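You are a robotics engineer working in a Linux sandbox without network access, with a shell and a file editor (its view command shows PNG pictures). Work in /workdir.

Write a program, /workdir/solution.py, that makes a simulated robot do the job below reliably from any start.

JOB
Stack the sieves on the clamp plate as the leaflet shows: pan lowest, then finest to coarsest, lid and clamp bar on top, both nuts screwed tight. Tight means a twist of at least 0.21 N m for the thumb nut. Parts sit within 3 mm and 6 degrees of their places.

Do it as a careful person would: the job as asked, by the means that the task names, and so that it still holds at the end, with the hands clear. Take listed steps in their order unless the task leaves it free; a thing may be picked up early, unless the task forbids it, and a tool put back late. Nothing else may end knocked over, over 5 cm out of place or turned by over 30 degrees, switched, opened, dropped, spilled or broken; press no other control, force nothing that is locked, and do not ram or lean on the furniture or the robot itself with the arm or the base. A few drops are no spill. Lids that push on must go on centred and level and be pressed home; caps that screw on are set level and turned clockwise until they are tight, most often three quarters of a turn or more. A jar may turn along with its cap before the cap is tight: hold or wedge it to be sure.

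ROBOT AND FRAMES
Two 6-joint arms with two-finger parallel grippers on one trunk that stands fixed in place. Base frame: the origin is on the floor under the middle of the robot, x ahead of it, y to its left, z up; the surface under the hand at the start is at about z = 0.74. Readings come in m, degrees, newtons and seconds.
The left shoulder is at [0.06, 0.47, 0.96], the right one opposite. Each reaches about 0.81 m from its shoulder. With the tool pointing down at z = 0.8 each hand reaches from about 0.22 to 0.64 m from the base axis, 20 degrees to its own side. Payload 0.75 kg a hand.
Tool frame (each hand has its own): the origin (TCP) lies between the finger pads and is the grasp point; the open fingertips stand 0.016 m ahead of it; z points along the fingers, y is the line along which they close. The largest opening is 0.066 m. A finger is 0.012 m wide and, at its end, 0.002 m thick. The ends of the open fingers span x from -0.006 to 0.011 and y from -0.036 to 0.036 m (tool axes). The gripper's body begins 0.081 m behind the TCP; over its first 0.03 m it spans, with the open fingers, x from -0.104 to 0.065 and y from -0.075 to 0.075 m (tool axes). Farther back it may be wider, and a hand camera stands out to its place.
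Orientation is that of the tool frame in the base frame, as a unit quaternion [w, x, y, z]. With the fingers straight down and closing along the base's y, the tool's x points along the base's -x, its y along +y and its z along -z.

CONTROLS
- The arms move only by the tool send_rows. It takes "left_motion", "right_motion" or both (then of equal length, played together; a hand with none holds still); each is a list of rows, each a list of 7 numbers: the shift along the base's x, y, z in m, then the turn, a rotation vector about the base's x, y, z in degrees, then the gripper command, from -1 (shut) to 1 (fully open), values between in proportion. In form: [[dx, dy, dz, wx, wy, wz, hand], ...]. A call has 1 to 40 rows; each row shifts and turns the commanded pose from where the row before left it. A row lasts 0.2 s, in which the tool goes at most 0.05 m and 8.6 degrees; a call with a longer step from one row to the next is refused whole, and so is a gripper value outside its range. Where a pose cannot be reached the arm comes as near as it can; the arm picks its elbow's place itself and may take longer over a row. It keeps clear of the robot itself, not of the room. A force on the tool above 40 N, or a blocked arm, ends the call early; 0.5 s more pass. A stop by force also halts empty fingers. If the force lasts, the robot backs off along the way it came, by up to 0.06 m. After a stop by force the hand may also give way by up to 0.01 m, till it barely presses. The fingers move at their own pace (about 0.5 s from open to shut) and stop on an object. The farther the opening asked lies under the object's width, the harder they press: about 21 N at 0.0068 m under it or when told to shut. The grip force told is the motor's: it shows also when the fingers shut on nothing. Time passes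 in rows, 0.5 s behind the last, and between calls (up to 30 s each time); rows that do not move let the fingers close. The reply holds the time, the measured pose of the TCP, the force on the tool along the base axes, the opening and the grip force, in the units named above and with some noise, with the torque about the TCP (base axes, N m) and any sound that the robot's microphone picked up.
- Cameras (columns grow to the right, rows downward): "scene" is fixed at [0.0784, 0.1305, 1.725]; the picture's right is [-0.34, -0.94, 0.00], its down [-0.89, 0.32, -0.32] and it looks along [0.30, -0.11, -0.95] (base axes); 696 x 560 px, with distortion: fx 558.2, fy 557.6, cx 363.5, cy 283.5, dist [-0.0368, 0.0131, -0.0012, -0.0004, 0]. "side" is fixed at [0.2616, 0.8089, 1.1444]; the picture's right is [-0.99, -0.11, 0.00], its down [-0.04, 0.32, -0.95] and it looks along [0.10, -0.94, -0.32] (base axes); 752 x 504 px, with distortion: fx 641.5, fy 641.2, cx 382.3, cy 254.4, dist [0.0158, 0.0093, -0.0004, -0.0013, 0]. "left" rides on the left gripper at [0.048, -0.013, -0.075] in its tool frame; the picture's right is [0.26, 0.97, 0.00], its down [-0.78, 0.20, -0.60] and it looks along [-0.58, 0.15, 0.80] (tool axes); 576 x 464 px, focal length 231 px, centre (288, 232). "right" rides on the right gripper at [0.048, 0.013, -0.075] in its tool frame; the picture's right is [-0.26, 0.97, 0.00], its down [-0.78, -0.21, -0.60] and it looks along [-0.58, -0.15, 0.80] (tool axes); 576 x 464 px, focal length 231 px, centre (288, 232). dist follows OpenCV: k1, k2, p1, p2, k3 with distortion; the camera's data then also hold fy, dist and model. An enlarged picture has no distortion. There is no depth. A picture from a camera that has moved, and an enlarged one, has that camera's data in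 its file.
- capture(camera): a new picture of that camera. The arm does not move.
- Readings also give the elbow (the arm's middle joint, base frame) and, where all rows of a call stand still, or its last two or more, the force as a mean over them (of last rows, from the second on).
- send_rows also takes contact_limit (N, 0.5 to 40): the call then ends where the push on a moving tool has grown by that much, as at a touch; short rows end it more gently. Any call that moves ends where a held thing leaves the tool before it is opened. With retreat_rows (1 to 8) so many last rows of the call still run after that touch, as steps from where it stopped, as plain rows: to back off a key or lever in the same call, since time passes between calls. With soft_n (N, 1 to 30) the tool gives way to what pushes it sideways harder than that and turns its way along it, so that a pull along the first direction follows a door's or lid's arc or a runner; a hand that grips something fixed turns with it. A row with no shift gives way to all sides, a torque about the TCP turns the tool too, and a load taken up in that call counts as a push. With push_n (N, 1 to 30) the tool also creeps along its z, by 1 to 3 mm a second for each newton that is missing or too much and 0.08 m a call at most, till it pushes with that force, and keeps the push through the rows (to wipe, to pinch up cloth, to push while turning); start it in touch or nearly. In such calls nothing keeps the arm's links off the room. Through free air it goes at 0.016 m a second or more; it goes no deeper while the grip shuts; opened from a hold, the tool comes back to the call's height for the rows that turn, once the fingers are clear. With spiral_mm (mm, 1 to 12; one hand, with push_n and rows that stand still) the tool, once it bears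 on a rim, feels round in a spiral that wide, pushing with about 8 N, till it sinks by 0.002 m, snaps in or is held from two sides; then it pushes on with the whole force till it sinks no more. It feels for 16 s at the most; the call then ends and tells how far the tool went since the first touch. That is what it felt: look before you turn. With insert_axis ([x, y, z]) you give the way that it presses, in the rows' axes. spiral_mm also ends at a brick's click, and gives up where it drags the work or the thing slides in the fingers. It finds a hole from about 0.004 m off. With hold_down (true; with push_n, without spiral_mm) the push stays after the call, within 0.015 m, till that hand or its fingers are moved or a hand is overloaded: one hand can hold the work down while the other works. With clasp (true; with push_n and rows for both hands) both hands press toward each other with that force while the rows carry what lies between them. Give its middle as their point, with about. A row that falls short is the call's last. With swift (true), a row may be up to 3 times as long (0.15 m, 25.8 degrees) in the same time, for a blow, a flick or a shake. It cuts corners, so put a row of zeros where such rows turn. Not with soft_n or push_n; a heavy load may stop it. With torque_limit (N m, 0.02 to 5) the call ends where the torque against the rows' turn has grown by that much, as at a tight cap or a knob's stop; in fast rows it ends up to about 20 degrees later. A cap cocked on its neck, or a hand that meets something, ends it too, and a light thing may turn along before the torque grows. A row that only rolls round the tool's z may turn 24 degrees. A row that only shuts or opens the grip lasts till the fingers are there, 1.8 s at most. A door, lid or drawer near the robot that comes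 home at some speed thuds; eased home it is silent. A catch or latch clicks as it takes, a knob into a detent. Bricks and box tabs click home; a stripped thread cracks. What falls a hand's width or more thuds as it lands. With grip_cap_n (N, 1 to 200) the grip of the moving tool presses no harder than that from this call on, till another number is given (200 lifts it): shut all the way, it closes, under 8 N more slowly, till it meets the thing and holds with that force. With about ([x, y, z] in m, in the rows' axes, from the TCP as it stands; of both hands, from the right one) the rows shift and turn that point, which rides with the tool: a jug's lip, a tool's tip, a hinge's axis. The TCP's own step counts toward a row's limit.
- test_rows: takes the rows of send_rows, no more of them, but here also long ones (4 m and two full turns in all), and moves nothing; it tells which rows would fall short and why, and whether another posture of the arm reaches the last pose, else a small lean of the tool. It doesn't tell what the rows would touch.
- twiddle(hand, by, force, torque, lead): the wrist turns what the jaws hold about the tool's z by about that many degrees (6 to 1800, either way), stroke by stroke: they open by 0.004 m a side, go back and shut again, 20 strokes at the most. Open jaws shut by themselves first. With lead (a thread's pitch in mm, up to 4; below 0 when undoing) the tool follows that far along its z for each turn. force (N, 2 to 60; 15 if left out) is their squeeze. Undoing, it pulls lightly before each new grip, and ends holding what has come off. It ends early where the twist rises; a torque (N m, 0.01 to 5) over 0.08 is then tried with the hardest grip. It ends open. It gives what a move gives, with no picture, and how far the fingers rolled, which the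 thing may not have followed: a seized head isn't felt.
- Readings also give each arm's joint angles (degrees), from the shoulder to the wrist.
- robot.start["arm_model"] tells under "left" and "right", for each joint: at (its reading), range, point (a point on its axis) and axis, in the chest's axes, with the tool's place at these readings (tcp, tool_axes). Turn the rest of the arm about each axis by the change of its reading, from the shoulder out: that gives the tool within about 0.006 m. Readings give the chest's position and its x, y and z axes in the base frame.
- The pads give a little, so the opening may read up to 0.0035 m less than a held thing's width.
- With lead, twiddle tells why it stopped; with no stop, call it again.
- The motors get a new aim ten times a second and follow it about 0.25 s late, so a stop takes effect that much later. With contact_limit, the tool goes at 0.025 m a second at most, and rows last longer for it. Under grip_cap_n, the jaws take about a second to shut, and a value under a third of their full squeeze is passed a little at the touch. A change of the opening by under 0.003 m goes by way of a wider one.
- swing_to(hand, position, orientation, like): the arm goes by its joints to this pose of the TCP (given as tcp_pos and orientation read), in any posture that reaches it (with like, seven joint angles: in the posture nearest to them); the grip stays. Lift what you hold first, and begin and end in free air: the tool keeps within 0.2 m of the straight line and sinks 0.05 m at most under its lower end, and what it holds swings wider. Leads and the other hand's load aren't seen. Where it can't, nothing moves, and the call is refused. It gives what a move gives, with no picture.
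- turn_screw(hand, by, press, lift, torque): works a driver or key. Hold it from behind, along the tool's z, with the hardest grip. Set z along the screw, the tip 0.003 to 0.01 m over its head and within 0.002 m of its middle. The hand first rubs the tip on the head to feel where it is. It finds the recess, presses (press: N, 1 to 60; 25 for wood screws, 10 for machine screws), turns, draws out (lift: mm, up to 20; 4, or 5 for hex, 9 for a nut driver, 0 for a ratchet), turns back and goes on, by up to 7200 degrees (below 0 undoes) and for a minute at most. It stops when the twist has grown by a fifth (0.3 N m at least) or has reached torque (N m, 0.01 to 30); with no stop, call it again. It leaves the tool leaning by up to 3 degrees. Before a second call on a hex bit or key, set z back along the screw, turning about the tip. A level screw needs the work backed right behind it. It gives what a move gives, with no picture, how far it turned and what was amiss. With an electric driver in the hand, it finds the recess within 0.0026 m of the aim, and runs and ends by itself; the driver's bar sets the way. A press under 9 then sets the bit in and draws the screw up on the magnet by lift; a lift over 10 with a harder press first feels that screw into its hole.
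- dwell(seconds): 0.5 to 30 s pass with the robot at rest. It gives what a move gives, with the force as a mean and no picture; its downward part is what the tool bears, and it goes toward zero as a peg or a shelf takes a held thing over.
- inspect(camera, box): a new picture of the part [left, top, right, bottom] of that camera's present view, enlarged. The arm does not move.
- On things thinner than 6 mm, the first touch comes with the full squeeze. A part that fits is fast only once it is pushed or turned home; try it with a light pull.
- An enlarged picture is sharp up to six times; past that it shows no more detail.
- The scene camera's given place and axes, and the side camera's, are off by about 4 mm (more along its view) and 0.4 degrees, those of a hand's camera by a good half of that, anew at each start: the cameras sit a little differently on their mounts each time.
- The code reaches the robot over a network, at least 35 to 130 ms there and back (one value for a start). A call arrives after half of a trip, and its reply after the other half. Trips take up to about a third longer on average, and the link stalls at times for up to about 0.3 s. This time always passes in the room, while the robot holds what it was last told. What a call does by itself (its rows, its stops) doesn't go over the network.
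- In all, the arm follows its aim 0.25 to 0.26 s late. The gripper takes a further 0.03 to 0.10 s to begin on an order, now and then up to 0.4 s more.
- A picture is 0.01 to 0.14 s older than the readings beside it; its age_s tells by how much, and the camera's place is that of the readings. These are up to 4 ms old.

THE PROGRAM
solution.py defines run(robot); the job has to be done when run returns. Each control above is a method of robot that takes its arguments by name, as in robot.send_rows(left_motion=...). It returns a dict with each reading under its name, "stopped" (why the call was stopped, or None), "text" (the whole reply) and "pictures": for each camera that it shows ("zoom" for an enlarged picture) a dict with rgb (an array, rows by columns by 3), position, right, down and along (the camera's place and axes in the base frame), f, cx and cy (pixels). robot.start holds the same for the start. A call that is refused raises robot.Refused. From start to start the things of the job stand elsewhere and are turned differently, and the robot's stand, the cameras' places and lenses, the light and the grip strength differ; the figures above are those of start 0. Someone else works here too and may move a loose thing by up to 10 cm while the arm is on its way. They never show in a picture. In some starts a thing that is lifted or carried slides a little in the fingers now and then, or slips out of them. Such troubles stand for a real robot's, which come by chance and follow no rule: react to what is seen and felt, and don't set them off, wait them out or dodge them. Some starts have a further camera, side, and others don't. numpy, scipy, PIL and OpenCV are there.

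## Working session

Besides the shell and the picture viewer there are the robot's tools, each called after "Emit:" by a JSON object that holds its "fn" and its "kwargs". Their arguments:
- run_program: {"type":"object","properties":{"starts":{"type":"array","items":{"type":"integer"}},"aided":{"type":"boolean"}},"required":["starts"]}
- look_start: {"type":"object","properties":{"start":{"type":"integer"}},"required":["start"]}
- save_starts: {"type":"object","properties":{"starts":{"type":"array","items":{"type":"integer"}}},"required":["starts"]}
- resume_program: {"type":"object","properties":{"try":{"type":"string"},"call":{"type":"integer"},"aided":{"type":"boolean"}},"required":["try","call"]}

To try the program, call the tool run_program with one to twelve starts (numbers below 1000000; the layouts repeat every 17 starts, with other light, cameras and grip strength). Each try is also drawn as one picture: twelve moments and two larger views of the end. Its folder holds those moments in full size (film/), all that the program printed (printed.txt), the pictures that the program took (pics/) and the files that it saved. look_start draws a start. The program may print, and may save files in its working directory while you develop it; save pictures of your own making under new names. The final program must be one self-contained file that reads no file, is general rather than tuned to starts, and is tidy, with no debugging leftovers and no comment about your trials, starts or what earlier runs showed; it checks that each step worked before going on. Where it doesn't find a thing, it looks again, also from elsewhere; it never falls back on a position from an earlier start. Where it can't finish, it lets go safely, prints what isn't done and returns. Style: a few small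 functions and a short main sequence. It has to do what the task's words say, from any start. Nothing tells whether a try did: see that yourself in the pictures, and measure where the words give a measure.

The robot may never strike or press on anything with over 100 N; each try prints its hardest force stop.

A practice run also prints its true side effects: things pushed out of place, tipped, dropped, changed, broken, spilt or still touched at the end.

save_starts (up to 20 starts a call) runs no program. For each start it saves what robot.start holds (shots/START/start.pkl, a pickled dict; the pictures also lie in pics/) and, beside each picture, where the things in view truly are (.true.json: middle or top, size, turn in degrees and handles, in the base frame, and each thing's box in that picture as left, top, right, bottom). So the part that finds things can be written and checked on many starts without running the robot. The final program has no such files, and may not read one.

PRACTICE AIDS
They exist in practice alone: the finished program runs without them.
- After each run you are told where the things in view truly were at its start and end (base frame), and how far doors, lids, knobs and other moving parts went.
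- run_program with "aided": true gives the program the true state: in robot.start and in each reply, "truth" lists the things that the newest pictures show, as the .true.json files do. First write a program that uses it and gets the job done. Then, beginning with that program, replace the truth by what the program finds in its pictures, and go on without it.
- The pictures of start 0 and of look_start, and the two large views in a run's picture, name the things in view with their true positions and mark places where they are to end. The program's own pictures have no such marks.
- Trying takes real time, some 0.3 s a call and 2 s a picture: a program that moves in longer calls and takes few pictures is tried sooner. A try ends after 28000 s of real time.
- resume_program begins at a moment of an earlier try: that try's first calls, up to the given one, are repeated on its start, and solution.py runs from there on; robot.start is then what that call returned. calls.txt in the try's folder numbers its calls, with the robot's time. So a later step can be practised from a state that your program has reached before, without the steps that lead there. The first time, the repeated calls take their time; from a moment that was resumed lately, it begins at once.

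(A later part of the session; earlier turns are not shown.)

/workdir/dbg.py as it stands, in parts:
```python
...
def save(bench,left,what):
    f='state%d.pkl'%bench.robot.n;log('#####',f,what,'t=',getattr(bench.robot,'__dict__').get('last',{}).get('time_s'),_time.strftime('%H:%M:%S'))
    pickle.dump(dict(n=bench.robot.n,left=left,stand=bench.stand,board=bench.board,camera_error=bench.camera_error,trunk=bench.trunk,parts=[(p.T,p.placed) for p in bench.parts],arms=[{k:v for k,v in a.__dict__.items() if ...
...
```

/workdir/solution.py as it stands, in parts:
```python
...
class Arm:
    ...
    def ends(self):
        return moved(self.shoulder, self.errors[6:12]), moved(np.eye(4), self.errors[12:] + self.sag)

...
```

```bash
cd /workdir && sed -n 520,1030p solution.py
```

```text
    def clearance(self, T, things, width, loaded=False):
        """The gap between the things and the hand at each pose; loaded: with what it holds."""
        camera = np.array([55, -15 * self.side, -85, 14])
        balls = np.vstack([*both_fingers(FINGER_BALLS, width), np.vstack([HAND_BALLS, camera]) * MM])
        if loaded and self.part:
            load = bulk(self.part.shape)
            balls = np.vstack([balls, np.c_[apply(self.hold, load[:, :3]), load[:, 3]]])
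        points = balls[:, :3] @ np.swapaxes(T[..., :3, :3], -1, -2) + T[..., None, :3, 3]
        return (distance(points, things) - balls[:, 3]).min(-1)

    def error_effect(self, q):
        """How the errors move the hand's camera, as a step in its own frame."""
        T = self.tool(q)
        J = np.hstack([jacobian(q + self.errors[:6]), lever(T[:3, 3] - self.shoulder[:3, 3]),
                       np.kron(np.eye(2), T[:3, :3])])
        return into_camera(T @ self.mount, T[:3, 3]) @ J

    def learn(self, found):
        """Takes in a fit of the fixed things. What the errors don't explain is kept as the present sag."""
        self.sag, noise = np.zeros(6), inv(found.info + inv(spread(50, 20)))
        self.sightings.append((self.q, found.T, noise))
        for _ in range(3):
            info, pull = np.diag(ERROR_SIZES ** -2.0), -self.errors / ERROR_SIZES ** 2
            for q, T, noise in self.sightings:
                J, miss = self.error_effect(q), step_to(np.eye(4), inv(T @ self.tool(q) @ self.mount))
                weight = inv(noise + J[:, 12:] @ SAG @ J[:, 12:].T)
                trust = 1 / (1 + miss @ weight @ miss / 30) if len(self.sightings) > 6 else 1
                info, pull = info + trust * J.T @ weight @ J, pull + trust * J.T @ weight @ miss
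            self.error_cov = inv(info)
            self.errors = self.errors + self.error_cov @ pull
        self.sag = SAG @ J[:, 12:].T @ weight @ miss

    def picture(self, box=None):
        """What the hand's camera shows, or that part of it, with the fingers blocked out."""
        view = photograph(self.robot, self.name, box)
        self.q = solve(inv(self.shoulder) @ view.T @ inv(self.given_mount))
        view.T = self.tool() @ self.mount
        for piece in FINGER_CORNERS:
            for corners in view.pixels(apply(inv(self.mount), both_fingers(piece, self.width))):
                cv2.fillConvexPoly(view.blocked, cv2.convexHull(corners.astype(np.int32)), 1)
        return view

    def close_up(self, shape, T):
        """A picture of a part at T; that of a nut is enlarged."""
        self.lens.T = self.tool() @ self.mount
        return self.picture(self.lens.box(apply(T, (0, 0, 0.01)), 0.03) if shape is NUT else None)

    def send(self, commands, **options):
        """Sends commanded poses as rows, more of them where a step is too long."""
        rows = []
        for T in commands:
            step, self.command = step_to(self.command, T), T
            count = int(max(norm(step[:3]) / 0.048, norm(step[3:]) / (8.4 * DEG))) + 1
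            rows += [np.r_[step[:3] / count, step[3:] / count / DEG, 2 * self.opening / WIDEST - 1].tolist()] * count
        for first in range(0, len(rows), 40):
            self.note(self.robot.send_rows(**{self.name + "_motion": rows[first:first + 40]}, **options))
            if self.reply["stopped"] or "out of reach" in self.reply["text"]:
                self.halt(self.reply["stopped"] or f"the {self.name} arm fell short")

    def halt(self, why):
        """After a stop or a row that fell short, the robot goes on from where the tool is."""
        self.command, self.target, self.bias = links(self.q)[-1], self.q, np.r_[3 * MM * UP, 0, 0, 0]
        raise Trouble(why)

    def follow(self, path, free=True, **options):
        """Goes along true poses. A joint is led by its friction while it moves, and then left to stick.

        Moves through free air teach the rest of the arm's lag.
        """
        targets, start = self.joints(np.asarray(path)), np.r_[self.q[:3], self.target[3:]]
        aims, last, sense, self.target = [], start, np.zeros(6), targets[-1]
        for q in targets:
            going = np.abs(q - last) > 0.035 * DEG
            sense, last = np.where(going, np.sign(q - last), sense), np.where(going, q, last)
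            aims.append(q + sense * friction(q))
        far = np.abs(targets[-1] - start).max()
        aims += aims[-1:] * (3 if far > 8 * DEG else 1) + [targets[-1]]
        self.send([moved(T, self.bias) for T in links(np.array(aims))[-1]], **options)
        miss = step_to(links(self.q)[-1], links(targets[-1])[-1])
        if norm(miss[:3]) > 0.025 or norm(miss[3:]) > 8 * DEG:
            self.halt(f"the {self.name} arm fell short")
        if free:
            gain = np.clip(max(far / (8 * DEG), norm(miss[:3]) / 0.008), 0.25, 0.9)
            self.bias = np.clip(self.bias + gain * miss, -BIAS_LIMIT, BIAS_LIMIT)

    def move(self, T, pace=0.5, **options):
        self.follow(line(self.tool(), T, pace), **options)

    def nudge(self, point, spot, **options):
        """Brings a point of the tool to a spot close by. The wrist's joints keep their aim."""
        T = self.tool()
        J = lever(T[:3, :3] @ point) @ jacobian(self.q)
        q = np.r_[self.q[:3] + np.linalg.solve(J[:3, :3], spot - apply(T, point)), self.target[3:]]
        self.follow([self.tool(q)], **options)

    def trim(self, T, within, point=TIPS):
        """From close by, moves on until that point of the tool is where it would be at T."""
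        bias = self.bias
        for _ in range(8):
            off = apply(self.tool(), point) - apply(T, point)
            if norm(off[:2]) < within and abs(off[2]) < within + 0.6 * MM:
                break
            if norm((self.bias - bias)[:3]) > 0.012:
                self.bias = bias
                raise Trouble(f"something is in the {self.name} hand's way")
            self.nudge(point, apply(T, point))

    def settle(self, T, within, point=TIPS):
        self.move(T)
        self.trim(T, within, point)

    def grip(self, opening, force=200):
        self.opening = opening
        self.send([self.command] * 2, grip_cap_n=force)


# ---------------------------------------------------------------- the bench

# The sieves from the lowest up, with the hue of the band that the leaflet shows on each, and its spread.
BAND_HUES = {"finest sieve": (224, 18), "fine sieve": (138, 25), "medium sieve": (47, 14),
             "coarse sieve": (21, 11), "coarsest sieve": (356, 14)}
NUT_ENTRY, NUT_SEAT = 0.0034, 0.174


@dataclass(eq=False)
class Part:
    """A loose part: its seat on the stand, how deep it sinks into that, and its pose, if that is known."""
    name: str
    shape: Shape
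    seat: np.ndarray
    depth: float
    T: np.ndarray = None
    placed: bool = False
    gap: float = 0.0  # How far a nut on its rod still is above the bar, going by its turns.
    mishaps: list = field(default_factory=list)  # The hands that have lost it or had to give it up.


def kit():
    """The parts in the order in which they go on."""
    stack = [("pan", PAN), *((name, SIEVE) for name in BAND_HUES), ("lid", LID)]
    return ([Part(*part, shift(z=0.001 + i * (SIEVE_HEIGHT - SKIRT)), SKIRT) for i, part in enumerate(stack)]
            + [Part("clamp bar", BAR, shift(z=NUT_SEAT - BAR_HEIGHT), ROD_TOP - NUT_SEAT + BAR_HEIGHT)]
            + [Part(name, NUT, shift(0, y, ROD_TOP - NUT_ENTRY), NUT_ENTRY)
               for name, y in (("left nut", ROD_Y), ("right nut", -ROD_Y))])


class Bench:
    """What is known of the room: the board, the stand (the plate with its rods) and the parts."""

    def __init__(self, robot):
        self.robot, self.arms, self.parts = robot, [Arm(robot, "left"), Arm(robot, "right")], kit()
        self.trunk, self.board, self.stand, self.camera_error = pose(p=robot.start["chest position"]), None, None, 0

    def picture(self, box=None):
        view = photograph(self.robot, "scene", box)
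        view.T[2, 3] += self.camera_error
        return view

    def built(self):
        return self.things(*(part for part in self.parts if not part.placed))

    def things(self, *but):
        return [(STAND, self.stand)] + [(p.shape, p.T) for p in self.parts if p.T is not None and p not in but]

    def obstacles(self, *but):
        fixed = [(TRUNK, self.trunk)] + [(shape, self.board) for shape in (BOARD, BAR_RESTS, LEAFLET)]
        return fixed + self.things(*but)

    def move_stand(self, T):
        """Takes note if the stand, with all that is on it, has clearly moved to T."""
        T = level(T, self.stand[2, 3])
        if norm(apply(T - self.stand, hull(STAND)), axis=1).max() > 2 * MM:
            self.stand = T
            for part in self.parts:
                part.T = level(T @ part.seat, part.T[2, 3]) if part.placed else part.T


# ---------------------------------------------------------------- finding things with the scene camera

def overhead(view):
    """What the camera would show of the table if it looked straight down, at 2 mm a pixel."""
    x, y, z = view.T[:3, 3]
    f, cx, cy = np.array([z - TABLE_TOP, 0.7 - y, 0.8 - x]) / 0.002
    axes = np.array([[0, -1, 0], [-1, 0, 0], [0, 0, -1]])
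    u, v = np.meshgrid(np.arange(700) + 0.5 - cx, np.arange(330) + 0.5 - cy)
    source = view.pixels(np.dstack([u, v, f + 0 * u]) @ axes @ view.T[:3, :3]).astype(np.float32)
    rgb = cv2.remap(view.rgb, source, None, cv2.INTER_CUBIC, borderMode=cv2.BORDER_REPLICATE)
    return View(dict(zip(("right", "down", "along"), axes), rgb=rgb, position=(x, y, z), f=f, cx=cx, cy=cy))


def sweep(plan, shape, z, yaws=(0,)):
    """Level poses at height z, the best first, at which the overhead picture has the edges of a shape's top."""
    top, eye = shape.solids[0][3], plan.T[:3, 3]
    scores = []
    for yaw in yaws:
        T = inv(plan.T) @ shift(*eye[:2], z) @ turn("z", yaw)
        edges = Edges(plan, T, [(shape, np.eye(4))], margin=-np.inf, gap=3.0)
        px, normal, _ = (a[np.abs(edges.points[:, 2] - top) < 1.5 * MM] for a in edges.project(T))
        bins = np.round(np.arctan2(normal[:, 1], normal[:, 0]) * 12 / np.pi).astype(int) % 12
        offsets = np.round(plan.centre - px).astype(int)
        scores.append(sum(np.roll(plan.edge_map(2)[i], by, (1, 0)) for i, by in zip(bins, offsets)) / len(bins))
    peaks = np.max(scores, 0)
    while peaks.max() > 0.12:
        v, u = np.unravel_index(peaks.argmax(), peaks.shape)
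        spot = apply(plan.T, plan.ray((u, v)) * (eye[2] - z - top))
        yield shift(*spot[:2], z) @ turn("z", yaws[np.argmax([score[v, u] for score in scores])])
        cv2.circle(peaks, (int(u), int(v)), int(shape.solids[0][4] / 0.0013), 0, -1)


def usual_postures(bench, shape, spot):
    """Heights over the board and tilts: level on the board, the table or the bar's rests, or over the board's edge."""
    spot = apply(inv(bench.board), spot)[:2]
    if shape is BAR and norm(spot - BAR_HOME[:2, 3]) < 0.03:
        return [(BAR_HOME[2, 3], 0, 0)]
    out = bench.board[:3, :2] @ (spot - np.clip(spot, 0.015 - BOARD_HALF, BOARD_HALF - 0.015))
    tilts = [0] if not 0 < norm(out) < 0.06 else [0, 16, 32, 47] if shape is NUT else [0, 13]
    return [(-BOARD_HEIGHT * min(norm(out) / 0.035, 1), angle * DEG, bearing(out)) for angle in tilts]


def fallen_postures(shape):
    """Heights and tilts of a part that has fallen and lies or leans on another."""
    return [(0.02, 0, 0)] + [(0.7 * shape.solids[0][4] * np.sin(angle * DEG), angle * DEG, way * DEG)
                             for angle, apart in ((15, 60), (30, 36), (45, 30)) for way in range(0, 360, apart)]


def fit_posture(bench, view, shape, top, postures):
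    """The best fit of a shape, in one of these postures, with its top on the ray through that of this pose."""
    height, ray, fits = shape.solids[0][3], (top - view.T)[:3, 3], []
    doubt = ((4, 4, 1.5), (1, 1, 5)) if len(postures) == 1 else (4, 5)
    for ground, angle, way in postures:
        along = ray / ray[2] * (bench.board[2, 3] + ground + height - top[2, 3])
        T = moved(top, np.r_[along, angle * turn("z", way)[:3, 1]]) @ shift(z=-height)
        fits.append(locate(view, shape, T, doubt, bench.built()))
    return best(fits)


def band_colours(view, T):
    """How well the wall of a hollow part at T suits each sieve's coloured band, and the plain pan."""
    angle, z = (a.ravel() for a in np.meshgrid(np.arange(0, 360, 3) * DEG, np.linspace(0.013, 0.026, 6)))
    outward = np.c_[np.cos(angle), np.sin(angle), 0 * z]
    T = inv(view.T) @ T
    points = apply(T, RIM * outward + np.outer(z, UP))
    facing = (points * (outward @ T[:3, :3].T)).sum(1) < -0.05 * norm(points, axis=1)
    u, v = view.pixels(points[facing & view.shows(points)]).round().astype(int).T
    if len(u) < 20:
        return {}
    sample = view.rgb[::4, ::4].reshape(-1, 3) + 1.0
    white = np.median(sample / sample.mean(1, keepdims=True), 0)
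    hue, saturation, _ = cv2.cvtColor(np.float32([view.rgb[v, u] / white]), cv2.COLOR_RGB2HSV)[0].T
    shares = {name: np.mean((saturation > 0.35) & (abs((hue - middle + 180) % 360 - 180) < width))
              for name, (middle, width) in BAND_HUES.items()}
    return {"pan": 0.2 - max(shares.values()), **shares}


def recognise(bench, view, shapes, top, fallen):
    """The first of the shapes that fits with its top on the ray through that of this pose, and where."""
    for shape in shapes:
        score, T = fit_posture(bench, view, shape, top, usual_postures(bench, shape, top[:3, 3]))
        if fallen:
            odd_score, odd = fit_posture(bench, view, shape, top, fallen_postures(shape))
            score, T = best([(score, T), (odd_score - 0.08, odd)])
        if score > 0.48:
            return [(shape, T, band_colours(view, T) if shape.hollow else {})]
    return []


def match(parts, sightings):
    """Gives the parts the places seen, by shape, by colour and by where they last were."""
    worth = np.zeros((len(parts), len(sightings)))
    for (i, part), (j, (shape, T, colours)) in itertools.product(enumerate(parts), enumerate(sightings)):
        if shape is part.shape or shape.hollow and part.shape.hollow:
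            stayed = part.T is not None and norm((part.T - T)[:3, 3]) < 0.02
            worth[i, j] = 0.1 + 0.15 * stayed + colours.get(part.name, 0) - 0.3 * max(colours.values(), default=0)
    for i, j in zip(*linear_sum_assignment(np.maximum(worth, 0), maximize=True)):
        if worth[i, j] > 0:
            parts[i].T = sightings[j][1]


def spot_parts(bench, take, parts):
    """Looks for these parts with a camera; take gives its picture, or a box of it enlarged."""
    view, sightings = take(), []
    plan = overhead(view)
    known = [(LEAFLET, bench.board)] + bench.things(*parts)
    for shapes, yaws in (((SIEVE, PAN, LID), [0]), ((BAR,), np.arange(0, 180, 5) * DEG), ((NUT,), [0])):
        wanted = [part for part in parts if part.shape in shapes]
        kinds = [shape for shape in shapes if any(part.shape is shape for part in wanted)]
        missing, spare, fallen = len(wanted), 3, any(part.mishaps for part in wanted)
        for T in sweep(plan, shapes[0], bench.board[2, 3], yaws):
            if not missing or not spare:
                break
            top = T @ shift(z=shapes[0].solids[0][3])
            taken = distance(T[:3, 3] + 0.007 * UP, known + [seen[:2] for seen in sightings]) < 0.012
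            covered = any(hidden([top[:3, 3]], view.T[:3, 3], *thing) for thing in bench.built()[1:])
            if not taken and not covered and view.shows(apply(inv(view.T), [T[:3, 3]]))[0]:
                seen = recognise(bench, take(view.box(top[:3, 3], 0.08)), kinds, top, fallen)
                sightings, missing, spare = sightings + seen, missing - len(seen), spare - (not seen)
    match(parts, sightings)


def stand_guesses(plan, z, last):
    """Where the stand may be. Once it is known, and partly hidden by the stack: there, or near there."""
    if last is None:
        return sweep(plan, STAND, z, np.arange(-88, 90, 4) * DEG)
    others = sweep(plan, STAND, z, bearing(last[:, 0]) + np.arange(-32, 33, 4) * DEG)
    return itertools.chain([last], (T for T in others if norm((T - last)[:3, 3]) < 0.13))


def find_stand(bench):
    """Finds plate and board. The plate's known height also tells how high the scene camera truly is."""
    view, z = bench.picture(), TABLE_TOP + BOARD_HEIGHT + PLATE_HEIGHT
    plan, doubt = overhead(view), ((5, 5, 8 if bench.stand is None else 0.1), (0.4, 0.4, 3))
    for T in itertools.islice(stand_guesses(plan, z, bench.stand), 6):
        load = [(shape, T @ inv(bench.stand) @ place) for shape, place in bench.built()[1:]]
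        score, T = locate(bench.picture(view.box(apply(T, (0, 0, 0.06)), 0.14)), STAND, T, doubt, load)
        if score > 0.45:
            break
    else:
        if bench.stand is None:
            raise Trouble("the scene camera doesn't show the clamp plate")
        return  # The hands' cameras check its place before anything is put on it.
    if bench.board is None:
        boards = sweep(plan, BOARD, T[2, 3] - PLATE_HEIGHT, np.arange(-15, 16) * DEG)
        bench.board = level(next((B for B in boards if norm((B - T)[:2, 3]) < 0.14), T), z - PLATE_HEIGHT)
        bench.camera_error, bench.stand = z - T[2, 3], level(T, z)
    bench.move_stand(T)


def spot_started_nut(bench, nut):
    """Looks whether a nut that was turned onto its rod, and then lost from sight, is still there."""
    T = bench.stand @ shift(0, nut.seat[1, 3], NUT_SEAT + nut.gap)
    score, _ = locate(bench.picture(bench.picture().box(T[:3, 3], 0.06)), NUT, T, (3, 2))
    if score > 0.48:
        nut.T, nut.placed = T, True


def survey(bench):
    """With the arms out of the way, looks where the stand and the loose parts are."""
    find_stand(bench)
    for part in bench.parts:
        if part.gap and not part.placed:
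            spot_started_nut(bench, part)
    spot_parts(bench, bench.picture, [part for part in bench.parts if not part.placed])


# ---------------------------------------------------------------- getting about

def exits(arm, bench, T):
    """Straight ways out from T: up, and also toward the shoulder, out from between the rods or to the arm's side."""
    home = (arm.shoulder - T)[:3, 3] * (1, 1, 0)
    ways = home / norm(home), -bench.stand[:3, 0], arm.side * bench.stand[:3, 1]
    sideways = [0 * UP] + [far * way for way in ways for far in (0.06, 0.11, 0.16)]
    return [line(T, pose(p=aside + lift * UP) @ T, 0.4) for aside in sideways for lift in (0, 0.02, 0.05, 0.1, 0.18)]


def route(arm, bench, start, target, gap):
    """The shortest of some ways that keep the hand and its load this far from everything, as three legs."""
    things, clutter = bench.obstacles(arm.part), (BOARD, shift(z=SIEVE_HEIGHT) @ bench.board)

    def clearance(path, *more):
        return arm.clearance(path, things + list(more), max(arm.width, arm.opening), loaded=True).min()

    def ways_out(T):
        least = min(gap, clearance(T) - 1.5 * MM)
        return [way for way in exits(arm, bench, T) if arm.leeway(way).min() > min(arm.leeway(T) - DEG, 0)
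                and clearance(way) > least and clearance(way[-1], clutter) > gap]

    def length(pair):
        corners = [T[:3, 3] for T in (start, pair[0][-1], pair[1][-1], target)]
        return norm(np.diff(corners, axis=0), axis=1) @ (1.1, 1, 1.1)

    for out, back in sorted(itertools.product(ways_out(start), ways_out(target)), key=length):
        a, b = arm.joints(out[-1]), arm.joints(back[-1])
        arc = arm.tool(np.linspace(a, b, int(np.abs((b - a) / (1, 1, 1, 3, 2, 3)).max() / DEG) + 2))
        if clearance(arc, clutter) > gap:
            return [leg[::-3][::-1] for leg in (out, arc, np.r_[back[::-1], [target]])]
    return []


def go(arm, bench, target):
    """Takes a free way to target, if need be by way of the arm's parking place."""
    for gap, stops in itertools.product((0.014, 0.006), ([target], [arm.parking, target])):
        routes = [route(arm, bench, A, B, gap) for A, B in zip([arm.tool()] + stops, stops)]
        if all(routes):
            break
    else:
        raise Trouble(f"the {arm.name} arm finds no free way")
    for leg in itertools.chain(*routes):
        if (np.abs(step_to(arm.tool(), leg[-1])) > np.repeat((4 * MM, 2 * DEG), 3)).any():
            arm.follow(leg)


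def park(bench, but=None):
    """Takes the hands out of each other's way and out of the scene camera's view."""
    for arm in bench.arms:
        if arm is not but and norm((arm.tool() - arm.parking)[:3, 3]) > 0.05:
            go(arm, bench, arm.parking)


def travel(arm, bench, target):
    park(bench, but=arm)
    go(arm, bench, target)


# ---------------------------------------------------------------- learning where the hands truly are

def stand_screens(arm, bench, T):
    """What may hide the stand from a hand's camera with the tool at T."""
    return bench.things(arm.part)[1:] + ([(arm.part.shape, T @ arm.hold)] if arm.part else [])


def vagueness(arm, bench, view, T):
    """How unsure the tool's place stays after a picture like this one, taken of the stand with the tool at T."""
    camera = T @ arm.mount
    _, normal, J = Edges(view, inv(camera), [(STAND, bench.stand)], stand_screens(arm, bench, T)).project(inv(camera))
    J = np.einsum("ni,nij->nj", normal, J) @ into_camera(camera, T[:3, 3])
    return np.sqrt(np.trace(inv(J.T @ J + inv(spread(3, 0.3)))[:3, :3]))


def sight(arm, bench, view):
    """Learns from the stand in a hand's picture where that hand truly is. False if the stand is amiss in it."""
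    J, screens = arm.error_effect(arm.q), stand_screens(arm, bench, arm.tool())
    cov = 2 * J @ arm.error_cov @ J.T + 12 * J[:, 12:] @ SAG @ J[:, 12:].T
    found = fit(view, inv(view.T), cov, [(STAND, bench.stand)], screens)
    if found.score > 0.35:
        arm.learn(found)
    return found.score > 0.35


def take_bearings(arm, bench):
    """Sights the stand from where the hand is or, if too little of it shows there, from close by."""
    view, here = arm.picture(), arm.tool()
    if vagueness(arm, bench, view, here) < 1.1 * MM and sight(arm, bench, view):
        return
    poses = np.array([shift(x, y, z) @ here for x in (-0.03, 0, 0.03) for y in (-0.03, 0, 0.03) for z in (0.005, 0.03)])
    gaps = arm.clearance(poses, bench.obstacles(arm.part), arm.width, loaded=True)
    poses = poses[(arm.leeway(poses) > 3 * DEG) & (gaps > 0.014)]
    go(arm, bench, min(poses, key=lambda T: vagueness(arm, bench, view, T), default=here))
    view = arm.picture()
    if vagueness(arm, bench, view, arm.tool()) < 1.6 * MM and not sight(arm, bench, view):
        raise Trouble("the clamp plate isn't where it was")
    go(arm, bench, here)


def find_mount(arm, view):
    """Fits the open fingers, which tells where the hand's camera truly sits."""
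    fingers = Shape([], [], list(both_fingers(FINGER_EDGES, arm.width).reshape(-1, 2, 3)), [])
    view.blocked[:], view.maps = 0, {}
    return fit(view, inv(arm.given_mount), spread(3, 0.05), [(fingers, np.eye(4))])


def lookouts(arm, bench):
    """Poses, well clear of everything, from which the hand's camera has the plate and the rods in view."""
    rng, middle = np.random.default_rng(0), bench.stand[:3, 3]
    heading = bearing(middle - arm.shoulder[:3, 3])
    poses = np.array([hand_at(middle + rng.uniform((-0.2, 0, 0.09), (-0.04, 0.2, 0.26)) * (1, arm.side, 1),
                              heading + rng.uniform(-0.9, 0.9), rng.uniform(0.1, 0.9)) for _ in range(1500)])
    poses = poses[(arm.leeway(poses) > 8 * DEG) & (arm.clearance(poses, bench.obstacles(), WIDEST) > 0.05)]
    marks = apply(bench.stand, list(itertools.product((-0.04, 0.04), (-ROD_Y, ROD_Y), (0, 0.02, 0.1))))
    view = arm.picture()
    seen = np.array([view.shows(apply(inv(T @ arm.mount), marks), 25).mean() for T in poses])
    return poses[np.argsort(-seen, kind="stable")[:60]]


def calibrate(arm, bench):
    """Looks at the stand from those poses where the hand's true pose is least known."""
    poses, mounts = list(lookouts(arm, bench)), []
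    for count in range(18):
        doubts = [np.linalg.det(J @ arm.error_cov @ J.T + spread(0.5, 0.1))
                  for J in (arm.error_effect(arm.joints(T)) for T in poses)]
        travel(arm, bench, poses.pop(np.argmax(doubts) if arm.sightings else 0))
        view = arm.picture()
        sight(arm, bench, view)
        mounts.append(find_mount(arm, view))
        arm.mount = inv(max(mounts, key=lambda found: found.merit).T)
        if count == 4:
            del arm.sightings[:-3]  # The first fits began from rough guesses.
        if len(arm.sightings) >= 8:
            return
    raise Trouble(f"the {arm.name} hand's camera doesn't find the plate")


def search(bench, part):
    """Looks with the hands' cameras, from several places, for a part that the scene camera didn't show."""
    for arm in bench.arms:
        for T in [arm.parking, *lookouts(arm, bench)[::15]]:
            travel(arm, bench, T)
            spot_parts(bench, arm.picture, [other for other in bench.parts if other.T is None])
            if part.T is not None:
                return
    part.T = bench.stand @ part.seat  # The last place to look: it may lie on the stack.


# ---------------------------------------------------------------- choosing how to take hold

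HOVER, NUT_OPENING = 0.026, 0.045
# Ways to take a part about its middle: the fingertips' height, the opening, and how much less that way is liked.
MIDDLE_GRASPS = {LID: [(0.018, 0.033, 0)], NUT: [(0.011, NUT_OPENING, 0)],
                 BAR: [(0.003, 0.051, 0), (0.007, 0.051, 0), (0.007, 0.046, 0.2)]}


@dataclass
class Grasp:
    """The tool's pose in a part's frame, the opening to come and go with, and how well it is liked."""
    T: np.ndarray
    opening: float
    worth: float = 0.0


def grasps(shape):
    """Sieves are wider than the hand opens and are pinched by their wall; the lid is taken by its knob.
```

Emit:
{"fn": "run_program", "kwargs": {"starts": [240,241,242,243,244,245,246,247,248,249,250,251]}}

```text
start 240: the program ran to its end; ended at 1688 s after 837 calls; force stops 0; side effects: none; picture: runs/052_start240/film.png
truly, at the start (base frame, m): sieve pan middle [0.372, 0.145, 0.766], turned -90.0 degrees; finest sieve middle [0.483, -0.329, 0.762], turned 179.0 degrees; fine sieve middle [0.372, -0.135, 0.766], turned -90.0 degrees; medium sieve middle [0.385, 0.293, 0.766], turned -14.0 degrees; coarse sieve middle [0.56, -0.14, 0.766], turned -111.0 degrees; coarsest sieve middle [0.487, 0.145, 0.766], turned -90.0 degrees; sieve lid middle [0.522, 0.305, 0.764], turned 144.0 degrees; clamp bar middle [0.362, 0.005, 0.763], turned -90.0 degrees; thumb nut middle [0.289, 0.085, 0.748], turned 63.0 degrees; thumb nut middle [0.277, -0.197, 0.748], turned -43.0 degrees; sieve clamp plate middle [0.487, 0.005, 0.851], turned -90.0 degrees; sieve kit board middle [0.457, 0.005, 0.749], turned -90.0 degrees
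truly, at the end (base frame, m): sieve pan middle [0.487, 0.006, 0.785], turned -137.0 degrees; finest sieve middle [0.487, 0.005, 0.811], turned -40.0 degrees; fine sieve middle [0.487, 0.005, 0.836], turned -47.0 degrees; medium sieve middle [0.487, 0.005, 0.862], turned -59.0 degrees; coarse sieve middle [0.486, 0.006, 0.888], turned -93.0 degrees; coarsest sieve middle [0.486, 0.006, 0.914], turned -120.0 degrees; sieve lid middle [0.487, 0.006, 0.938], turned 84.0 degrees; clamp bar middle [0.488, 0.005, 0.938], turned -89.0 degrees; thumb nut middle [0.488, 0.059, 0.95], turned 170.0 degrees; thumb nut middle [0.488, -0.049, 0.95], turned 121.0 degrees

start 241: the program ran to its end; ended at 2251 s after 1110 calls; force stops 0; side effects: none; picture: runs/052_start241/film.png
truly, at the start (base frame, m): sieve pan middle [0.507, 0.222, 0.766], turned 80.0 degrees; finest sieve middle [0.514, -0.271, 0.766], turned -49.0 degrees; fine sieve middle [0.578, -0.146, 0.766], turned -76.0 degrees; medium sieve middle [0.395, 0.293, 0.766], turned -54.0 degrees; coarse sieve middle [0.369, -0.317, 0.764], turned -174.0 degrees; coarsest sieve middle [0.626, 0.146, 0.766], turned 25.0 degrees; sieve lid middle [0.623, 0.3, 0.764], turned 108.0 degrees; clamp bar middle [0.412, 0.005, 0.763], turned -90.0 degrees; thumb nut middle [0.35, -0.111, 0.75], turned 174.0 degrees; thumb nut middle [0.345, 0.002, 0.748], turned 96.0 degrees; sieve clamp plate middle [0.537, 0.005, 0.851], turned -90.0 degrees; sieve kit board middle [0.507, 0.005, 0.749], turned -90.0 degrees
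truly, at the end (base frame, m): sieve pan middle [0.542, 0.002, 0.785], turned -175.0 degrees; finest sieve middle [0.542, 0.002, 0.811], turned 51.0 degrees; fine sieve middle [0.542, 0.002, 0.836], turned -50.0 degrees; medium sieve middle [0.542, 0.002, 0.862], turned -169.0 degrees; coarse sieve middle [0.542, 0.002, 0.888], turned -41.0 degrees; coarsest sieve middle [0.542, 0.002, 0.914], turned 26.0 degrees; sieve lid middle [0.543, 0.001, 0.938], turned 104.0 degrees; clamp bar middle [0.542, 0.001, 0.938], turned -87.0 degrees; thumb nut middle [0.544, -0.053, 0.95], turned -91.0 degrees; thumb nut middle [0.538, 0.055, 0.95], turned 60.0 degrees
Setback: something is in the right hand's way
Setback: the coarse sieve is stuck
Setback: the coarsest sieve has slid to the fingers' ends

start 242: the program ran to its end; ended at 1807 s after 934 calls; force stops 0; side effects: none; picture: runs/052_start242/film.png
truly, at the start (base frame, m): sieve pan middle [0.422, 0.145, 0.766], turned -90.0 degrees; finest sieve middle [0.537, -0.245, 0.766], turned -90.0 degrees; fine sieve middle [0.354, -0.271, 0.765], turned 36.0 degrees; medium sieve middle [0.335, 0.269, 0.762], turned -151.0 degrees; coarse sieve middle [0.621, -0.14, 0.766], turned -105.0 degrees; coarsest sieve middle [0.557, 0.184, 0.766], turned -175.0 degrees; sieve lid middle [0.596, 0.312, 0.764], turned 97.0 degrees; clamp bar middle [0.412, 0.005, 0.763], turned -90.0 degrees; thumb nut middle [0.494, -0.334, 0.748], turned 12.0 degrees; thumb nut middle [0.332, -0.112, 0.748], turned -178.0 degrees; sieve clamp plate middle [0.537, 0.005, 0.851], turned -90.0 degrees; sieve kit board middle [0.507, 0.005, 0.749], turned -90.0 degrees
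truly, at the end (base frame, m): sieve pan middle [0.547, -0.001, 0.785], turned -152.0 degrees; finest sieve middle [0.548, -0.001, 0.811], turned 4.0 degrees; fine sieve middle [0.547, -0.001, 0.836], turned 13.0 degrees; medium sieve middle [0.548, 0.0, 0.862], turned -115.0 degrees; coarse sieve middle [0.548, 0.0, 0.888], turned -79.0 degrees; coarsest sieve middle [0.548, 0.0, 0.914], turned 153.0 degrees; sieve lid middle [0.549, 0.0, 0.938], turned 49.0 degrees; clamp bar middle [0.548, 0.0, 0.938], turned -82.0 degrees; thumb nut middle [0.554, -0.054, 0.95], turned 13.0 degrees; thumb nut middle [0.54, 0.053, 0.95], turned -165.0 degrees
Setback: the right arm fell short

start 243: the program ran to its end; ended at 1753 s after 868 calls; force stops 0; side effects: none; picture: runs/052_start243/film.png
truly, at the start (base frame, m): sieve pan middle [0.372, 0.095, 0.766], turned -90.0 degrees; finest sieve middle [0.396, -0.35, 0.766], turned -174.0 degrees; fine sieve middle [0.356, -0.227, 0.766], turned 42.0 degrees; medium sieve middle [0.355, 0.237, 0.766], turned 117.0 degrees; coarse sieve middle [0.487, -0.185, 0.766], turned -90.0 degrees; coarsest sieve middle [0.495, 0.1, 0.766], turned -108.0 degrees; sieve lid middle [0.581, 0.235, 0.764], turned 104.0 degrees; clamp bar middle [0.362, -0.045, 0.763], turned -90.0 degrees; thumb nut middle [0.3, -0.043, 0.75], turned -24.0 degrees; thumb nut middle [0.562, -0.297, 0.758], turned 114.0 degrees; sieve clamp plate middle [0.487, -0.045, 0.851], turned -90.0 degrees; sieve kit board middle [0.457, -0.045, 0.749], turned -90.0 degrees
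truly, at the end (base frame, m): sieve pan middle [0.489, -0.046, 0.785], turned -108.0 degrees; finest sieve middle [0.489, -0.045, 0.811], turned 58.0 degrees; fine sieve middle [0.489, -0.045, 0.836], turned -111.0 degrees; medium sieve middle [0.489, -0.046, 0.862], turned 17.0 degrees; coarse sieve middle [0.489, -0.046, 0.888], turned -42.0 degrees; coarsest sieve middle [0.489, -0.046, 0.914], turned -154.0 degrees; sieve lid middle [0.489, -0.046, 0.938], turned 10.0 degrees; clamp bar middle [0.489, -0.045, 0.938], turned -90.0 degrees; thumb nut middle [0.489, 0.009, 0.95], turned 43.0 degrees; thumb nut middle [0.488, -0.099, 0.95], turned 10.0 degrees
Setback: the coarsest sieve isn't where it was

start 244: the program ran to its end; ended at 2027 s after 1007 calls; force stops 0; side effects: none; picture: runs/052_start244/film.png
truly, at the start (base frame, m): sieve pan middle [0.377, 0.098, 0.766], turned 137.0 degrees; finest sieve middle [0.572, -0.386, 0.761], turned -127.0 degrees; fine sieve middle [0.393, -0.233, 0.766], turned 42.0 degrees; medium sieve middle [0.365, 0.28, 0.763], turned 163.0 degrees; coarse sieve middle [0.526, -0.231, 0.766], turned 92.0 degrees; coarsest sieve middle [0.552, 0.126, 0.766], turned -73.0 degrees; sieve lid middle [0.499, 0.239, 0.764], turned -178.0 degrees; clamp bar middle [0.412, -0.045, 0.763], turned -90.0 degrees; thumb nut middle [0.431, -0.324, 0.758], turned 31.0 degrees; thumb nut middle [0.365, -0.35, 0.758], turned 22.0 degrees; sieve clamp plate middle [0.537, -0.045, 0.851], turned -90.0 degrees; sieve kit board middle [0.507, -0.045, 0.749], turned -90.0 degrees
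truly, at the end (base frame, m): sieve pan middle [0.54, -0.045, 0.785], turned 119.0 degrees; finest sieve middle [0.539, -0.045, 0.811], turned -22.0 degrees; fine sieve middle [0.54, -0.045, 0.837], turned -63.0 degrees; medium sieve middle [0.54, -0.045, 0.862], turned 45.0 degrees; coarse sieve middle [0.54, -0.045, 0.888], turned 133.0 degrees; coarsest sieve middle [0.539, -0.045, 0.914], turned -42.0 degrees; sieve lid middle [0.539, -0.045, 0.938], turned 142.0 degrees; clamp bar middle [0.54, -0.045, 0.938], turned -90.0 degrees; thumb nut middle [0.54, 0.009, 0.95], turned -81.0 degrees; thumb nut middle [0.54, -0.099, 0.95], turned 42.0 degrees
Setback: the lid isn't in the fingers as it should be
Setback: the lid isn't in the fingers as it should be

start 245: the program ran to its end; ended at 1974 s after 996 calls; force stops 0; side effects: none; picture: runs/052_start245/film.png
truly, at the start (base frame, m): sieve pan middle [0.343, 0.21, 0.763], turned 134.0 degrees; finest sieve middle [0.504, -0.352, 0.756], turned -165.0 degrees; fine sieve middle [0.422, -0.135, 0.766], turned -90.0 degrees; medium sieve middle [0.437, 0.337, 0.762], turned 118.0 degrees; coarse sieve middle [0.614, -0.295, 0.766], turned 163.0 degrees; coarsest sieve middle [0.612, 0.217, 0.766], turned 176.0 degrees; sieve lid middle [0.557, 0.325, 0.762], turned -90.0 degrees; clamp bar middle [0.412, 0.005, 0.763], turned -90.0 degrees; thumb nut middle [0.412, -0.251, 0.758], turned 8.0 degrees; thumb nut middle [0.312, -0.142, 0.748], turned -64.0 degrees; sieve kit board middle [0.507, 0.005, 0.749], turned -90.0 degrees; sieve clamp plate middle [0.537, 0.005, 0.851], turned -90.0 degrees
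truly, at the end (base frame, m): sieve pan middle [0.537, 0.005, 0.785], turned 136.0 degrees; finest sieve middle [0.537, 0.005, 0.811], turned -44.0 degrees; fine sieve middle [0.537, 0.005, 0.836], turned -17.0 degrees; medium sieve middle [0.537, 0.004, 0.862], turned -32.0 degrees; coarse sieve middle [0.537, 0.005, 0.888], turned -137.0 degrees; coarsest sieve middle [0.536, 0.005, 0.914], turned 139.0 degrees; sieve lid middle [0.537, 0.005, 0.938], turned 148.0 degrees; clamp bar middle [0.538, 0.005, 0.938], turned -91.0 degrees; thumb nut middle [0.538, 0.059, 0.95], turned -62.0 degrees; thumb nut middle [0.536, -0.049, 0.95], turned -83.0 degrees
Setback: the pan isn't in the fingers as it should be
Setback: the clamp bar doesn't sit properly

start 246: the program ran to its end; ended at 1944 s after 1011 calls; force stops 0; side effects: none; picture: runs/052_start246/film.png
truly, at the start (base frame, m): sieve pan middle [0.375, 0.146, 0.766], turned 142.0 degrees; finest sieve middle [0.555, -0.335, 0.762], turned -147.0 degrees; fine sieve middle [0.346, -0.269, 0.763], turned -7.0 degrees; medium sieve middle [0.417, 0.269, 0.766], turned 83.0 degrees; coarse sieve middle [0.367, -0.157, 0.766], turned -26.0 degrees; coarsest sieve middle [0.558, 0.199, 0.766], turned -179.0 degrees; sieve lid middle [0.542, 0.31, 0.764], turned -124.0 degrees; clamp bar middle [0.412, 0.005, 0.763], turned -90.0 degrees; thumb nut middle [0.608, -0.245, 0.758], turned -111.0 degrees; thumb nut middle [0.539, -0.134, 0.758], turned 135.0 degrees; sieve clamp plate middle [0.537, 0.005, 0.851], turned -90.0 degrees; sieve kit board middle [0.507, 0.005, 0.749], turned -90.0 degrees
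truly, at the end (base frame, m): sieve pan middle [0.54, 0.004, 0.785], turned 56.0 degrees; finest sieve middle [0.54, 0.004, 0.811], turned -33.0 degrees; fine sieve middle [0.54, 0.004, 0.836], turned -21.0 degrees; medium sieve middle [0.541, 0.004, 0.862], turned -34.0 degrees; coarse sieve middle [0.541, 0.003, 0.888], turned 86.0 degrees; coarsest sieve middle [0.54, 0.003, 0.914], turned 145.0 degrees; sieve lid middle [0.541, 0.004, 0.938], turned 121.0 degrees; clamp bar middle [0.541, 0.004, 0.938], turned -87.0 degrees; thumb nut middle [0.543, -0.05, 0.95], turned 138.0 degrees; thumb nut middle [0.536, 0.058, 0.95], turned 92.0 degrees

start 247: the program ran to its end; ended at 1623 s after 800 calls; force stops 0; side effects: none; picture: runs/052_start247/film.png
truly, at the start (base frame, m): sieve pan middle [0.403, 0.1, 0.766], turned -18.0 degrees; finest sieve middle [0.496, -0.386, 0.761], turned -43.0 degrees; fine sieve middle [0.366, -0.345, 0.766], turned -16.0 degrees; medium sieve middle [0.333, 0.225, 0.766], turned -18.0 degrees; coarse sieve middle [0.451, -0.221, 0.766], turned -114.0 degrees; coarsest sieve middle [0.522, 0.112, 0.766], turned 142.0 degrees; sieve lid middle [0.516, 0.234, 0.764], turned 73.0 degrees; clamp bar middle [0.362, -0.045, 0.763], turned -90.0 degrees; thumb nut middle [0.303, -0.075, 0.753], turned 114.0 degrees; thumb nut middle [0.572, -0.268, 0.758], turned 91.0 degrees; sieve clamp plate middle [0.487, -0.045, 0.851], turned -90.0 degrees; sieve kit board middle [0.457, -0.045, 0.749], turned -90.0 degrees; sieve leaflet middle [0.763, -0.157, 0.873], turned -83.0 degrees
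truly, at the end (base frame, m): sieve pan middle [0.487, -0.045, 0.785], turned -43.0 degrees; finest sieve middle [0.487, -0.044, 0.811], turned 89.0 degrees; fine sieve middle [0.487, -0.044, 0.836], turned -167.0 degrees; medium sieve middle [0.487, -0.044, 0.862], turned 77.0 degrees; coarse sieve middle [0.488, -0.044, 0.888], turned -96.0 degrees; coarsest sieve middle [0.488, -0.044, 0.914], turned 156.0 degrees; sieve lid middle [0.489, -0.044, 0.938], turned 138.0 degrees; clamp bar middle [0.489, -0.045, 0.938], turned -89.0 degrees; thumb nut middle [0.488, -0.099, 0.95], turned -129.0 degrees; thumb nut middle [0.487, 0.009, 0.95], turned 88.0 degrees
Setback: this is the pan, not the coarse sieve

start 248: the program ran to its end; ended at 1747 s after 864 calls; force stops 0; side effects: none; picture: runs/052_start248/film.png
truly, at the start (base frame, m): sieve pan middle [0.4, 0.091, 0.766], turned -14.0 degrees; finest sieve middle [0.537, -0.32, 0.766], turned -135.0 degrees; fine sieve middle [0.303, -0.18, 0.764], turned 28.0 degrees; medium sieve middle [0.331, 0.201, 0.766], turned -113.0 degrees; coarse sieve middle [0.54, -0.192, 0.766], turned 28.0 degrees; coarsest sieve middle [0.52, 0.171, 0.766], turned -135.0 degrees; sieve lid middle [0.546, 0.286, 0.76], turned 169.0 degrees; clamp bar middle [0.362, -0.045, 0.763], turned -90.0 degrees; thumb nut middle [0.301, -0.281, 0.751], turned 114.0 degrees; thumb nut middle [0.37, -0.353, 0.758], turned -4.0 degrees; sieve clamp plate middle [0.487, -0.045, 0.851], turned -90.0 degrees; sieve kit board middle [0.457, -0.045, 0.749], turned -90.0 degrees; sieve leaflet middle [0.755, -0.019, 0.873], turned -99.0 degrees
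truly, at the end (base frame, m): sieve pan middle [0.487, -0.044, 0.785], turned -28.0 degrees; finest sieve middle [0.487, -0.043, 0.811], turned -40.0 degrees; fine sieve middle [0.487, -0.043, 0.836], turned -169.0 degrees; medium sieve middle [0.486, -0.043, 0.862], turned 150.0 degrees; coarse sieve middle [0.486, -0.043, 0.888], turned 52.0 degrees; coarsest sieve middle [0.486, -0.043, 0.914], turned 177.0 degrees; sieve lid middle [0.487, -0.043, 0.938], turned 37.0 degrees; clamp bar middle [0.488, -0.044, 0.937], turned -89.0 degrees; thumb nut middle [0.488, -0.098, 0.95], turned -161.0 degrees; thumb nut middle [0.486, 0.01, 0.95], turned 103.0 degrees

start 249: the program ran to its end; ended at 1572 s after 816 calls; force stops 0; side effects: none; picture: runs/052_start249/film.png
truly, at the start (base frame, m): sieve pan middle [0.319, 0.093, 0.766], turned -145.0 degrees; finest sieve middle [0.509, -0.323, 0.766], turned -118.0 degrees; fine sieve middle [0.321, -0.183, 0.766], turned 89.0 degrees; medium sieve middle [0.332, 0.204, 0.766], turned 1.0 degrees; coarse sieve middle [0.583, -0.215, 0.766], turned 2.0 degrees; coarsest sieve middle [0.554, 0.096, 0.766], turned 28.0 degrees; sieve lid middle [0.484, 0.301, 0.756], turned -172.0 degrees; clamp bar middle [0.362, -0.045, 0.763], turned -90.0 degrees; thumb nut middle [0.323, -0.367, 0.75], turned -155.0 degrees; thumb nut middle [0.412, -0.209, 0.758], turned -20.0 degrees; sieve clamp plate middle [0.487, -0.045, 0.851], turned -90.0 degrees; sieve kit board middle [0.457, -0.045, 0.749], turned -90.0 degrees; sieve leaflet middle [0.746, 0.023, 0.873], turned -90.0 degrees
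truly, at the end (base frame, m): sieve pan middle [0.488, -0.046, 0.785], turned 86.0 degrees; finest sieve middle [0.488, -0.045, 0.811], turned -17.0 degrees; fine sieve middle [0.488, -0.045, 0.837], turned 165.0 degrees; medium sieve middle [0.489, -0.045, 0.862], turned -105.0 degrees; coarse sieve middle [0.489, -0.046, 0.888], turned 21.0 degrees; coarsest sieve middle [0.489, -0.046, 0.914], turned 37.0 degrees; sieve lid middle [0.489, -0.046, 0.938], turned 44.0 degrees; clamp bar middle [0.489, -0.045, 0.938], turned -90.0 degrees; thumb nut middle [0.488, -0.099, 0.95], turned -138.0 degrees; thumb nut middle [0.488, 0.009, 0.95], turned 89.0 degrees

start 250: the program ran to its end; ended at 1682 s after 829 calls; force stops 0; side effects: none; picture: runs/052_start250/film.png
truly, at the start (base frame, m): sieve pan middle [0.343, -0.004, 0.763], turned 141.0 degrees; finest sieve middle [0.543, -0.423, 0.766], turned 101.0 degrees; fine sieve middle [0.343, -0.373, 0.763], turned -14.0 degrees; medium sieve middle [0.409, 0.134, 0.766], turned -100.0 degrees; coarse sieve middle [0.632, -0.289, 0.766], turned -174.0 degrees; coarsest sieve middle [0.584, 0.042, 0.766], turned 106.0 degrees; sieve lid middle [0.581, 0.146, 0.764], turned 171.0 degrees; clamp bar middle [0.412, -0.145, 0.763], turned -90.0 degrees; thumb nut middle [0.325, -0.208, 0.748], turned -76.0 degrees; thumb nut middle [0.457, -0.481, 0.748], turned 164.0 degrees; sieve clamp plate middle [0.537, -0.145, 0.851], turned -90.0 degrees; sieve kit board middle [0.507, -0.145, 0.749], turned -90.0 degrees
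truly, at the end (base frame, m): sieve pan middle [0.537, -0.145, 0.785], turned -27.0 degrees; finest sieve middle [0.537, -0.145, 0.811], turned -30.0 degrees; fine sieve middle [0.538, -0.145, 0.837], turned 40.0 degrees; medium sieve middle [0.538, -0.146, 0.862], turned -151.0 degrees; coarse sieve middle [0.538, -0.146, 0.888], turned -165.0 degrees; coarsest sieve middle [0.537, -0.146, 0.914], turned 53.0 degrees; sieve lid middle [0.537, -0.146, 0.938], turned 137.0 degrees; clamp bar middle [0.538, -0.145, 0.938], turned -90.0 degrees; thumb nut middle [0.537, -0.091, 0.95], turned 156.0 degrees; thumb nut middle [0.537, -0.199, 0.95], turned 154.0 degrees

start 251: the program ran to its end; ended at 1766 s after 894 calls; force stops 0; side effects: none; picture: runs/052_start251/film.png
truly, at the start (base frame, m): sieve pan middle [0.369, 0.027, 0.766], turned -90.0 degrees; finest sieve middle [0.629, -0.246, 0.766], turned -91.0 degrees; fine sieve middle [0.476, -0.411, 0.765], turned 89.0 degrees; medium sieve middle [0.375, 0.149, 0.766], turned -124.0 degrees; coarse sieve middle [0.368, -0.425, 0.763], turned -158.0 degrees; coarsest sieve middle [0.548, 0.057, 0.766], turned -99.0 degrees; sieve lid middle [0.52, 0.236, 0.76], turned -103.0 degrees; clamp bar middle [0.412, -0.095, 0.763], turned -90.0 degrees; thumb nut middle [0.571, -0.416, 0.751], turned -172.0 degrees; thumb nut middle [0.344, -0.272, 0.748], turned -22.0 degrees; sieve kit board middle [0.507, -0.095, 0.749], turned -90.0 degrees; sieve clamp plate middle [0.537, -0.095, 0.851], turned -90.0 degrees
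truly, at the end (base frame, m): sieve pan middle [0.536, -0.093, 0.785], turned 135.0 degrees; finest sieve middle [0.536, -0.093, 0.811], turned -120.0 degrees; fine sieve middle [0.536, -0.093, 0.836], turned 156.0 degrees; medium sieve middle [0.537, -0.093, 0.862], turned 169.0 degrees; coarse sieve middle [0.537, -0.093, 0.888], turned -48.0 degrees; coarsest sieve middle [0.537, -0.094, 0.914], turned -118.0 degrees; sieve lid middle [0.537, -0.094, 0.938], turned -163.0 degrees; clamp bar middle [0.536, -0.094, 0.938], turned -90.0 degrees; thumb nut middle [0.536, -0.148, 0.95], turned 146.0 degrees; thumb nut middle [0.536, -0.04, 0.95], turned 0.0 degrees
```

```bash
cd /workdir && cat > /tmp/ends2.py <<'E'
import numpy as np
D={240:[(487,6),(487,5),(487,5),(487,5),(486,6),(486,6),(487,6),(488,5),(488,59),(488,-49),(487,5)],
241:[(542,2),(542,2),(542,2),(542,2),(542,2),(542,2),(543,1),(542,1),(544,-53),(538,55),(537,5)],
242:[(547,-1),(548,-1),(547,-1),(548,0),(548,0),(548,0),(549,0),(548,0),(554,-54),(540,53),(537,5)],
243:[(489,-46),(489,-45),(489,-45),(489,-46),(489,-46),(489,-46),(489,-46),(489,-45),(489,9),(488,-99),(487,-45)],
244:[(540,-45),(539,-45),(540,-45),(540,-45),(540,-45),(539,-45),(539,-45),(540,-45),(540,9),(540,-99),(537,-45)],
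245:[(537,5),(537,5),(537,5),(537,4),(537,5),(536,5),(537,5),(538,5),(538,59),(536,-49),(537,5)],
246:[(540,4),(540,4),(540,4),(541,4),(541,3),(540,3),(541,4),(541,4),(543,-50),(536,58),(537,5)],
247:[(487,-45),(487,-44),(487,-44),(487,-44),(488,-44),(488,-44),(489,-44),(489,-45),(488,-99),(487,9),(487,-45)],
248:[(487,-44),(487,-43),(487,-43),(486,-43),(486,-43),(486,-43),(487,-43),(488,-44),(488,-98),(486,10),(487,-45)],
249:[(488,-46),(488,-45),(488,-45),(489,-45),(489,-46),(489,-46),(489,-46),(489,-45),(488,-99),(488,9),(487,-45)],
250:[(537,-145),(537,-145),(538,-145),(538,-146),(538,-146),(537,-146),(537,-146),(538,-145),(537,-91),(537,-199),(537,-145)],
251:[(536,-93),(536,-93),(536,-93),(537,-93),(537,-93),(537,-94),(537,-94),(536,-94),(536,-148),(536,-40),(537,-95)]}
for k,v in D.items():
    v=np.array(v,float);p,v=v[-1],v[:-1];m=v[-2:].mean(0);d=v[-1]-v[-2]
    print(k,np.round(np.linalg.norm(v[:-2]-m,axis=1),1),'plate moved %.1f mm, %.1f deg'%(np.linalg.norm(m-p),np.degrees(np.arctan(d[0]/d[1]))))
E
python3 /tmp/ends2.py; cat runs/05[12]_*/printed.txt | sed 's/row [0-9]*/row N/' | sort | uniq -c | sort -rn; cmp solution.py final_v2.py && cmp solution.py runs/052_start251/solution.py && echo same
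python3 - <<'E'
import glob,os
from PIL import Image,ImageDraw
runs=sorted(glob.glob('/workdir/runs/052_*'))
im=Image.new('RGB',(1600,3*322))
for i,r in enumerate(runs):
    f=max(glob.glob(r+'/pics/*zoom.png'),key=lambda f:int(os.path.basename(f).split('_')[0]))
    p=Image.open(f).convert('RGB').resize((400,322));ImageDraw.Draw(p).text((4,4),r[-3:],fill=(255,0,255));im.paste(p,(400*(i%4),322*(i//4)))
im.save('/tmp/ends.png')
E
```

```text
240 [1.4 1.  1.  1.  2.2 2.2 1.4 0. ] plate moved 1.0 mm, -0.0 deg
241 [1.4 1.4 1.4 1.4 1.4 1.4 2.  1. ] plate moved 5.7 mm, -3.2 deg
242 [0.5 1.1 0.5 1.1 1.1 1.1 2.1 1.1] plate moved 11.4 mm, -7.5 deg
243 [1.1 0.5 0.5 1.1 1.1 1.1 1.1 0.5] plate moved 1.5 mm, 0.5 deg
244 [0. 1. 0. 0. 0. 1. 1. 0.] plate moved 3.0 mm, -0.0 deg
245 [0. 0. 0. 1. 0. 1. 0. 1.] plate moved 0.0 mm, 1.1 deg
246 [0.5 0.5 0.5 1.5 1.8 1.1 1.5 1.5] plate moved 2.7 mm, -3.7 deg
247 [0.5 1.1 1.1 1.1 1.1 1.1 1.8 1.5] plate moved 0.5 mm, -0.5 deg
248 [0.  1.  1.  1.4 1.4 1.4 1.  1. ] plate moved 1.0 mm, -1.1 deg
249 [1.  0.  0.  1.  1.4 1.4 1.4 1. ] plate moved 1.0 mm, 0.0 deg
250 [0.  0.  1.  1.4 1.4 1.  1.  1. ] plate moved 0.0 mm, -0.0 deg
251 [1.  1.  1.  1.4 1.4 1.  1.  0. ] plate moved 1.4 mm, 0.0 deg
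      5 Setback: the clamp bar doesn't sit properly
      2 Setback: the lid isn't in the fingers as it should be
      2 Setback: the coarsest sieve isn't where it was
      2 Setback: stopped in row N (left hand): the held thing left the tool; the commanded pose is now the measured one
      1 Setback: this is the pan, not the coarse sieve
      1 Setback: the right arm fell short
      1 Setback: the pan isn't in the fingers as it should be
      1 Setback: the medium sieve isn't in the fingers as it should be
      1 Setback: the lid isn't where it was
      1 Setback: the left nut lay upside down
      1 Setback: the left hand has no room with the coarsest sieve
      1 Setback: the coarsest sieve is stuck
      1 Setback: the coarsest sieve has slid to the fingers' ends
      1 Setback: the coarse sieve is stuck
      1 Setback: stopped in row N (right hand): the held thing left the tool; the commanded pose is now the measured one
      1 Setback: something is in the right hand's way
      1 Setback: something is in the left hand's way
      1 Setback: no hand can bring the coarsest sieve to its seat
same
```

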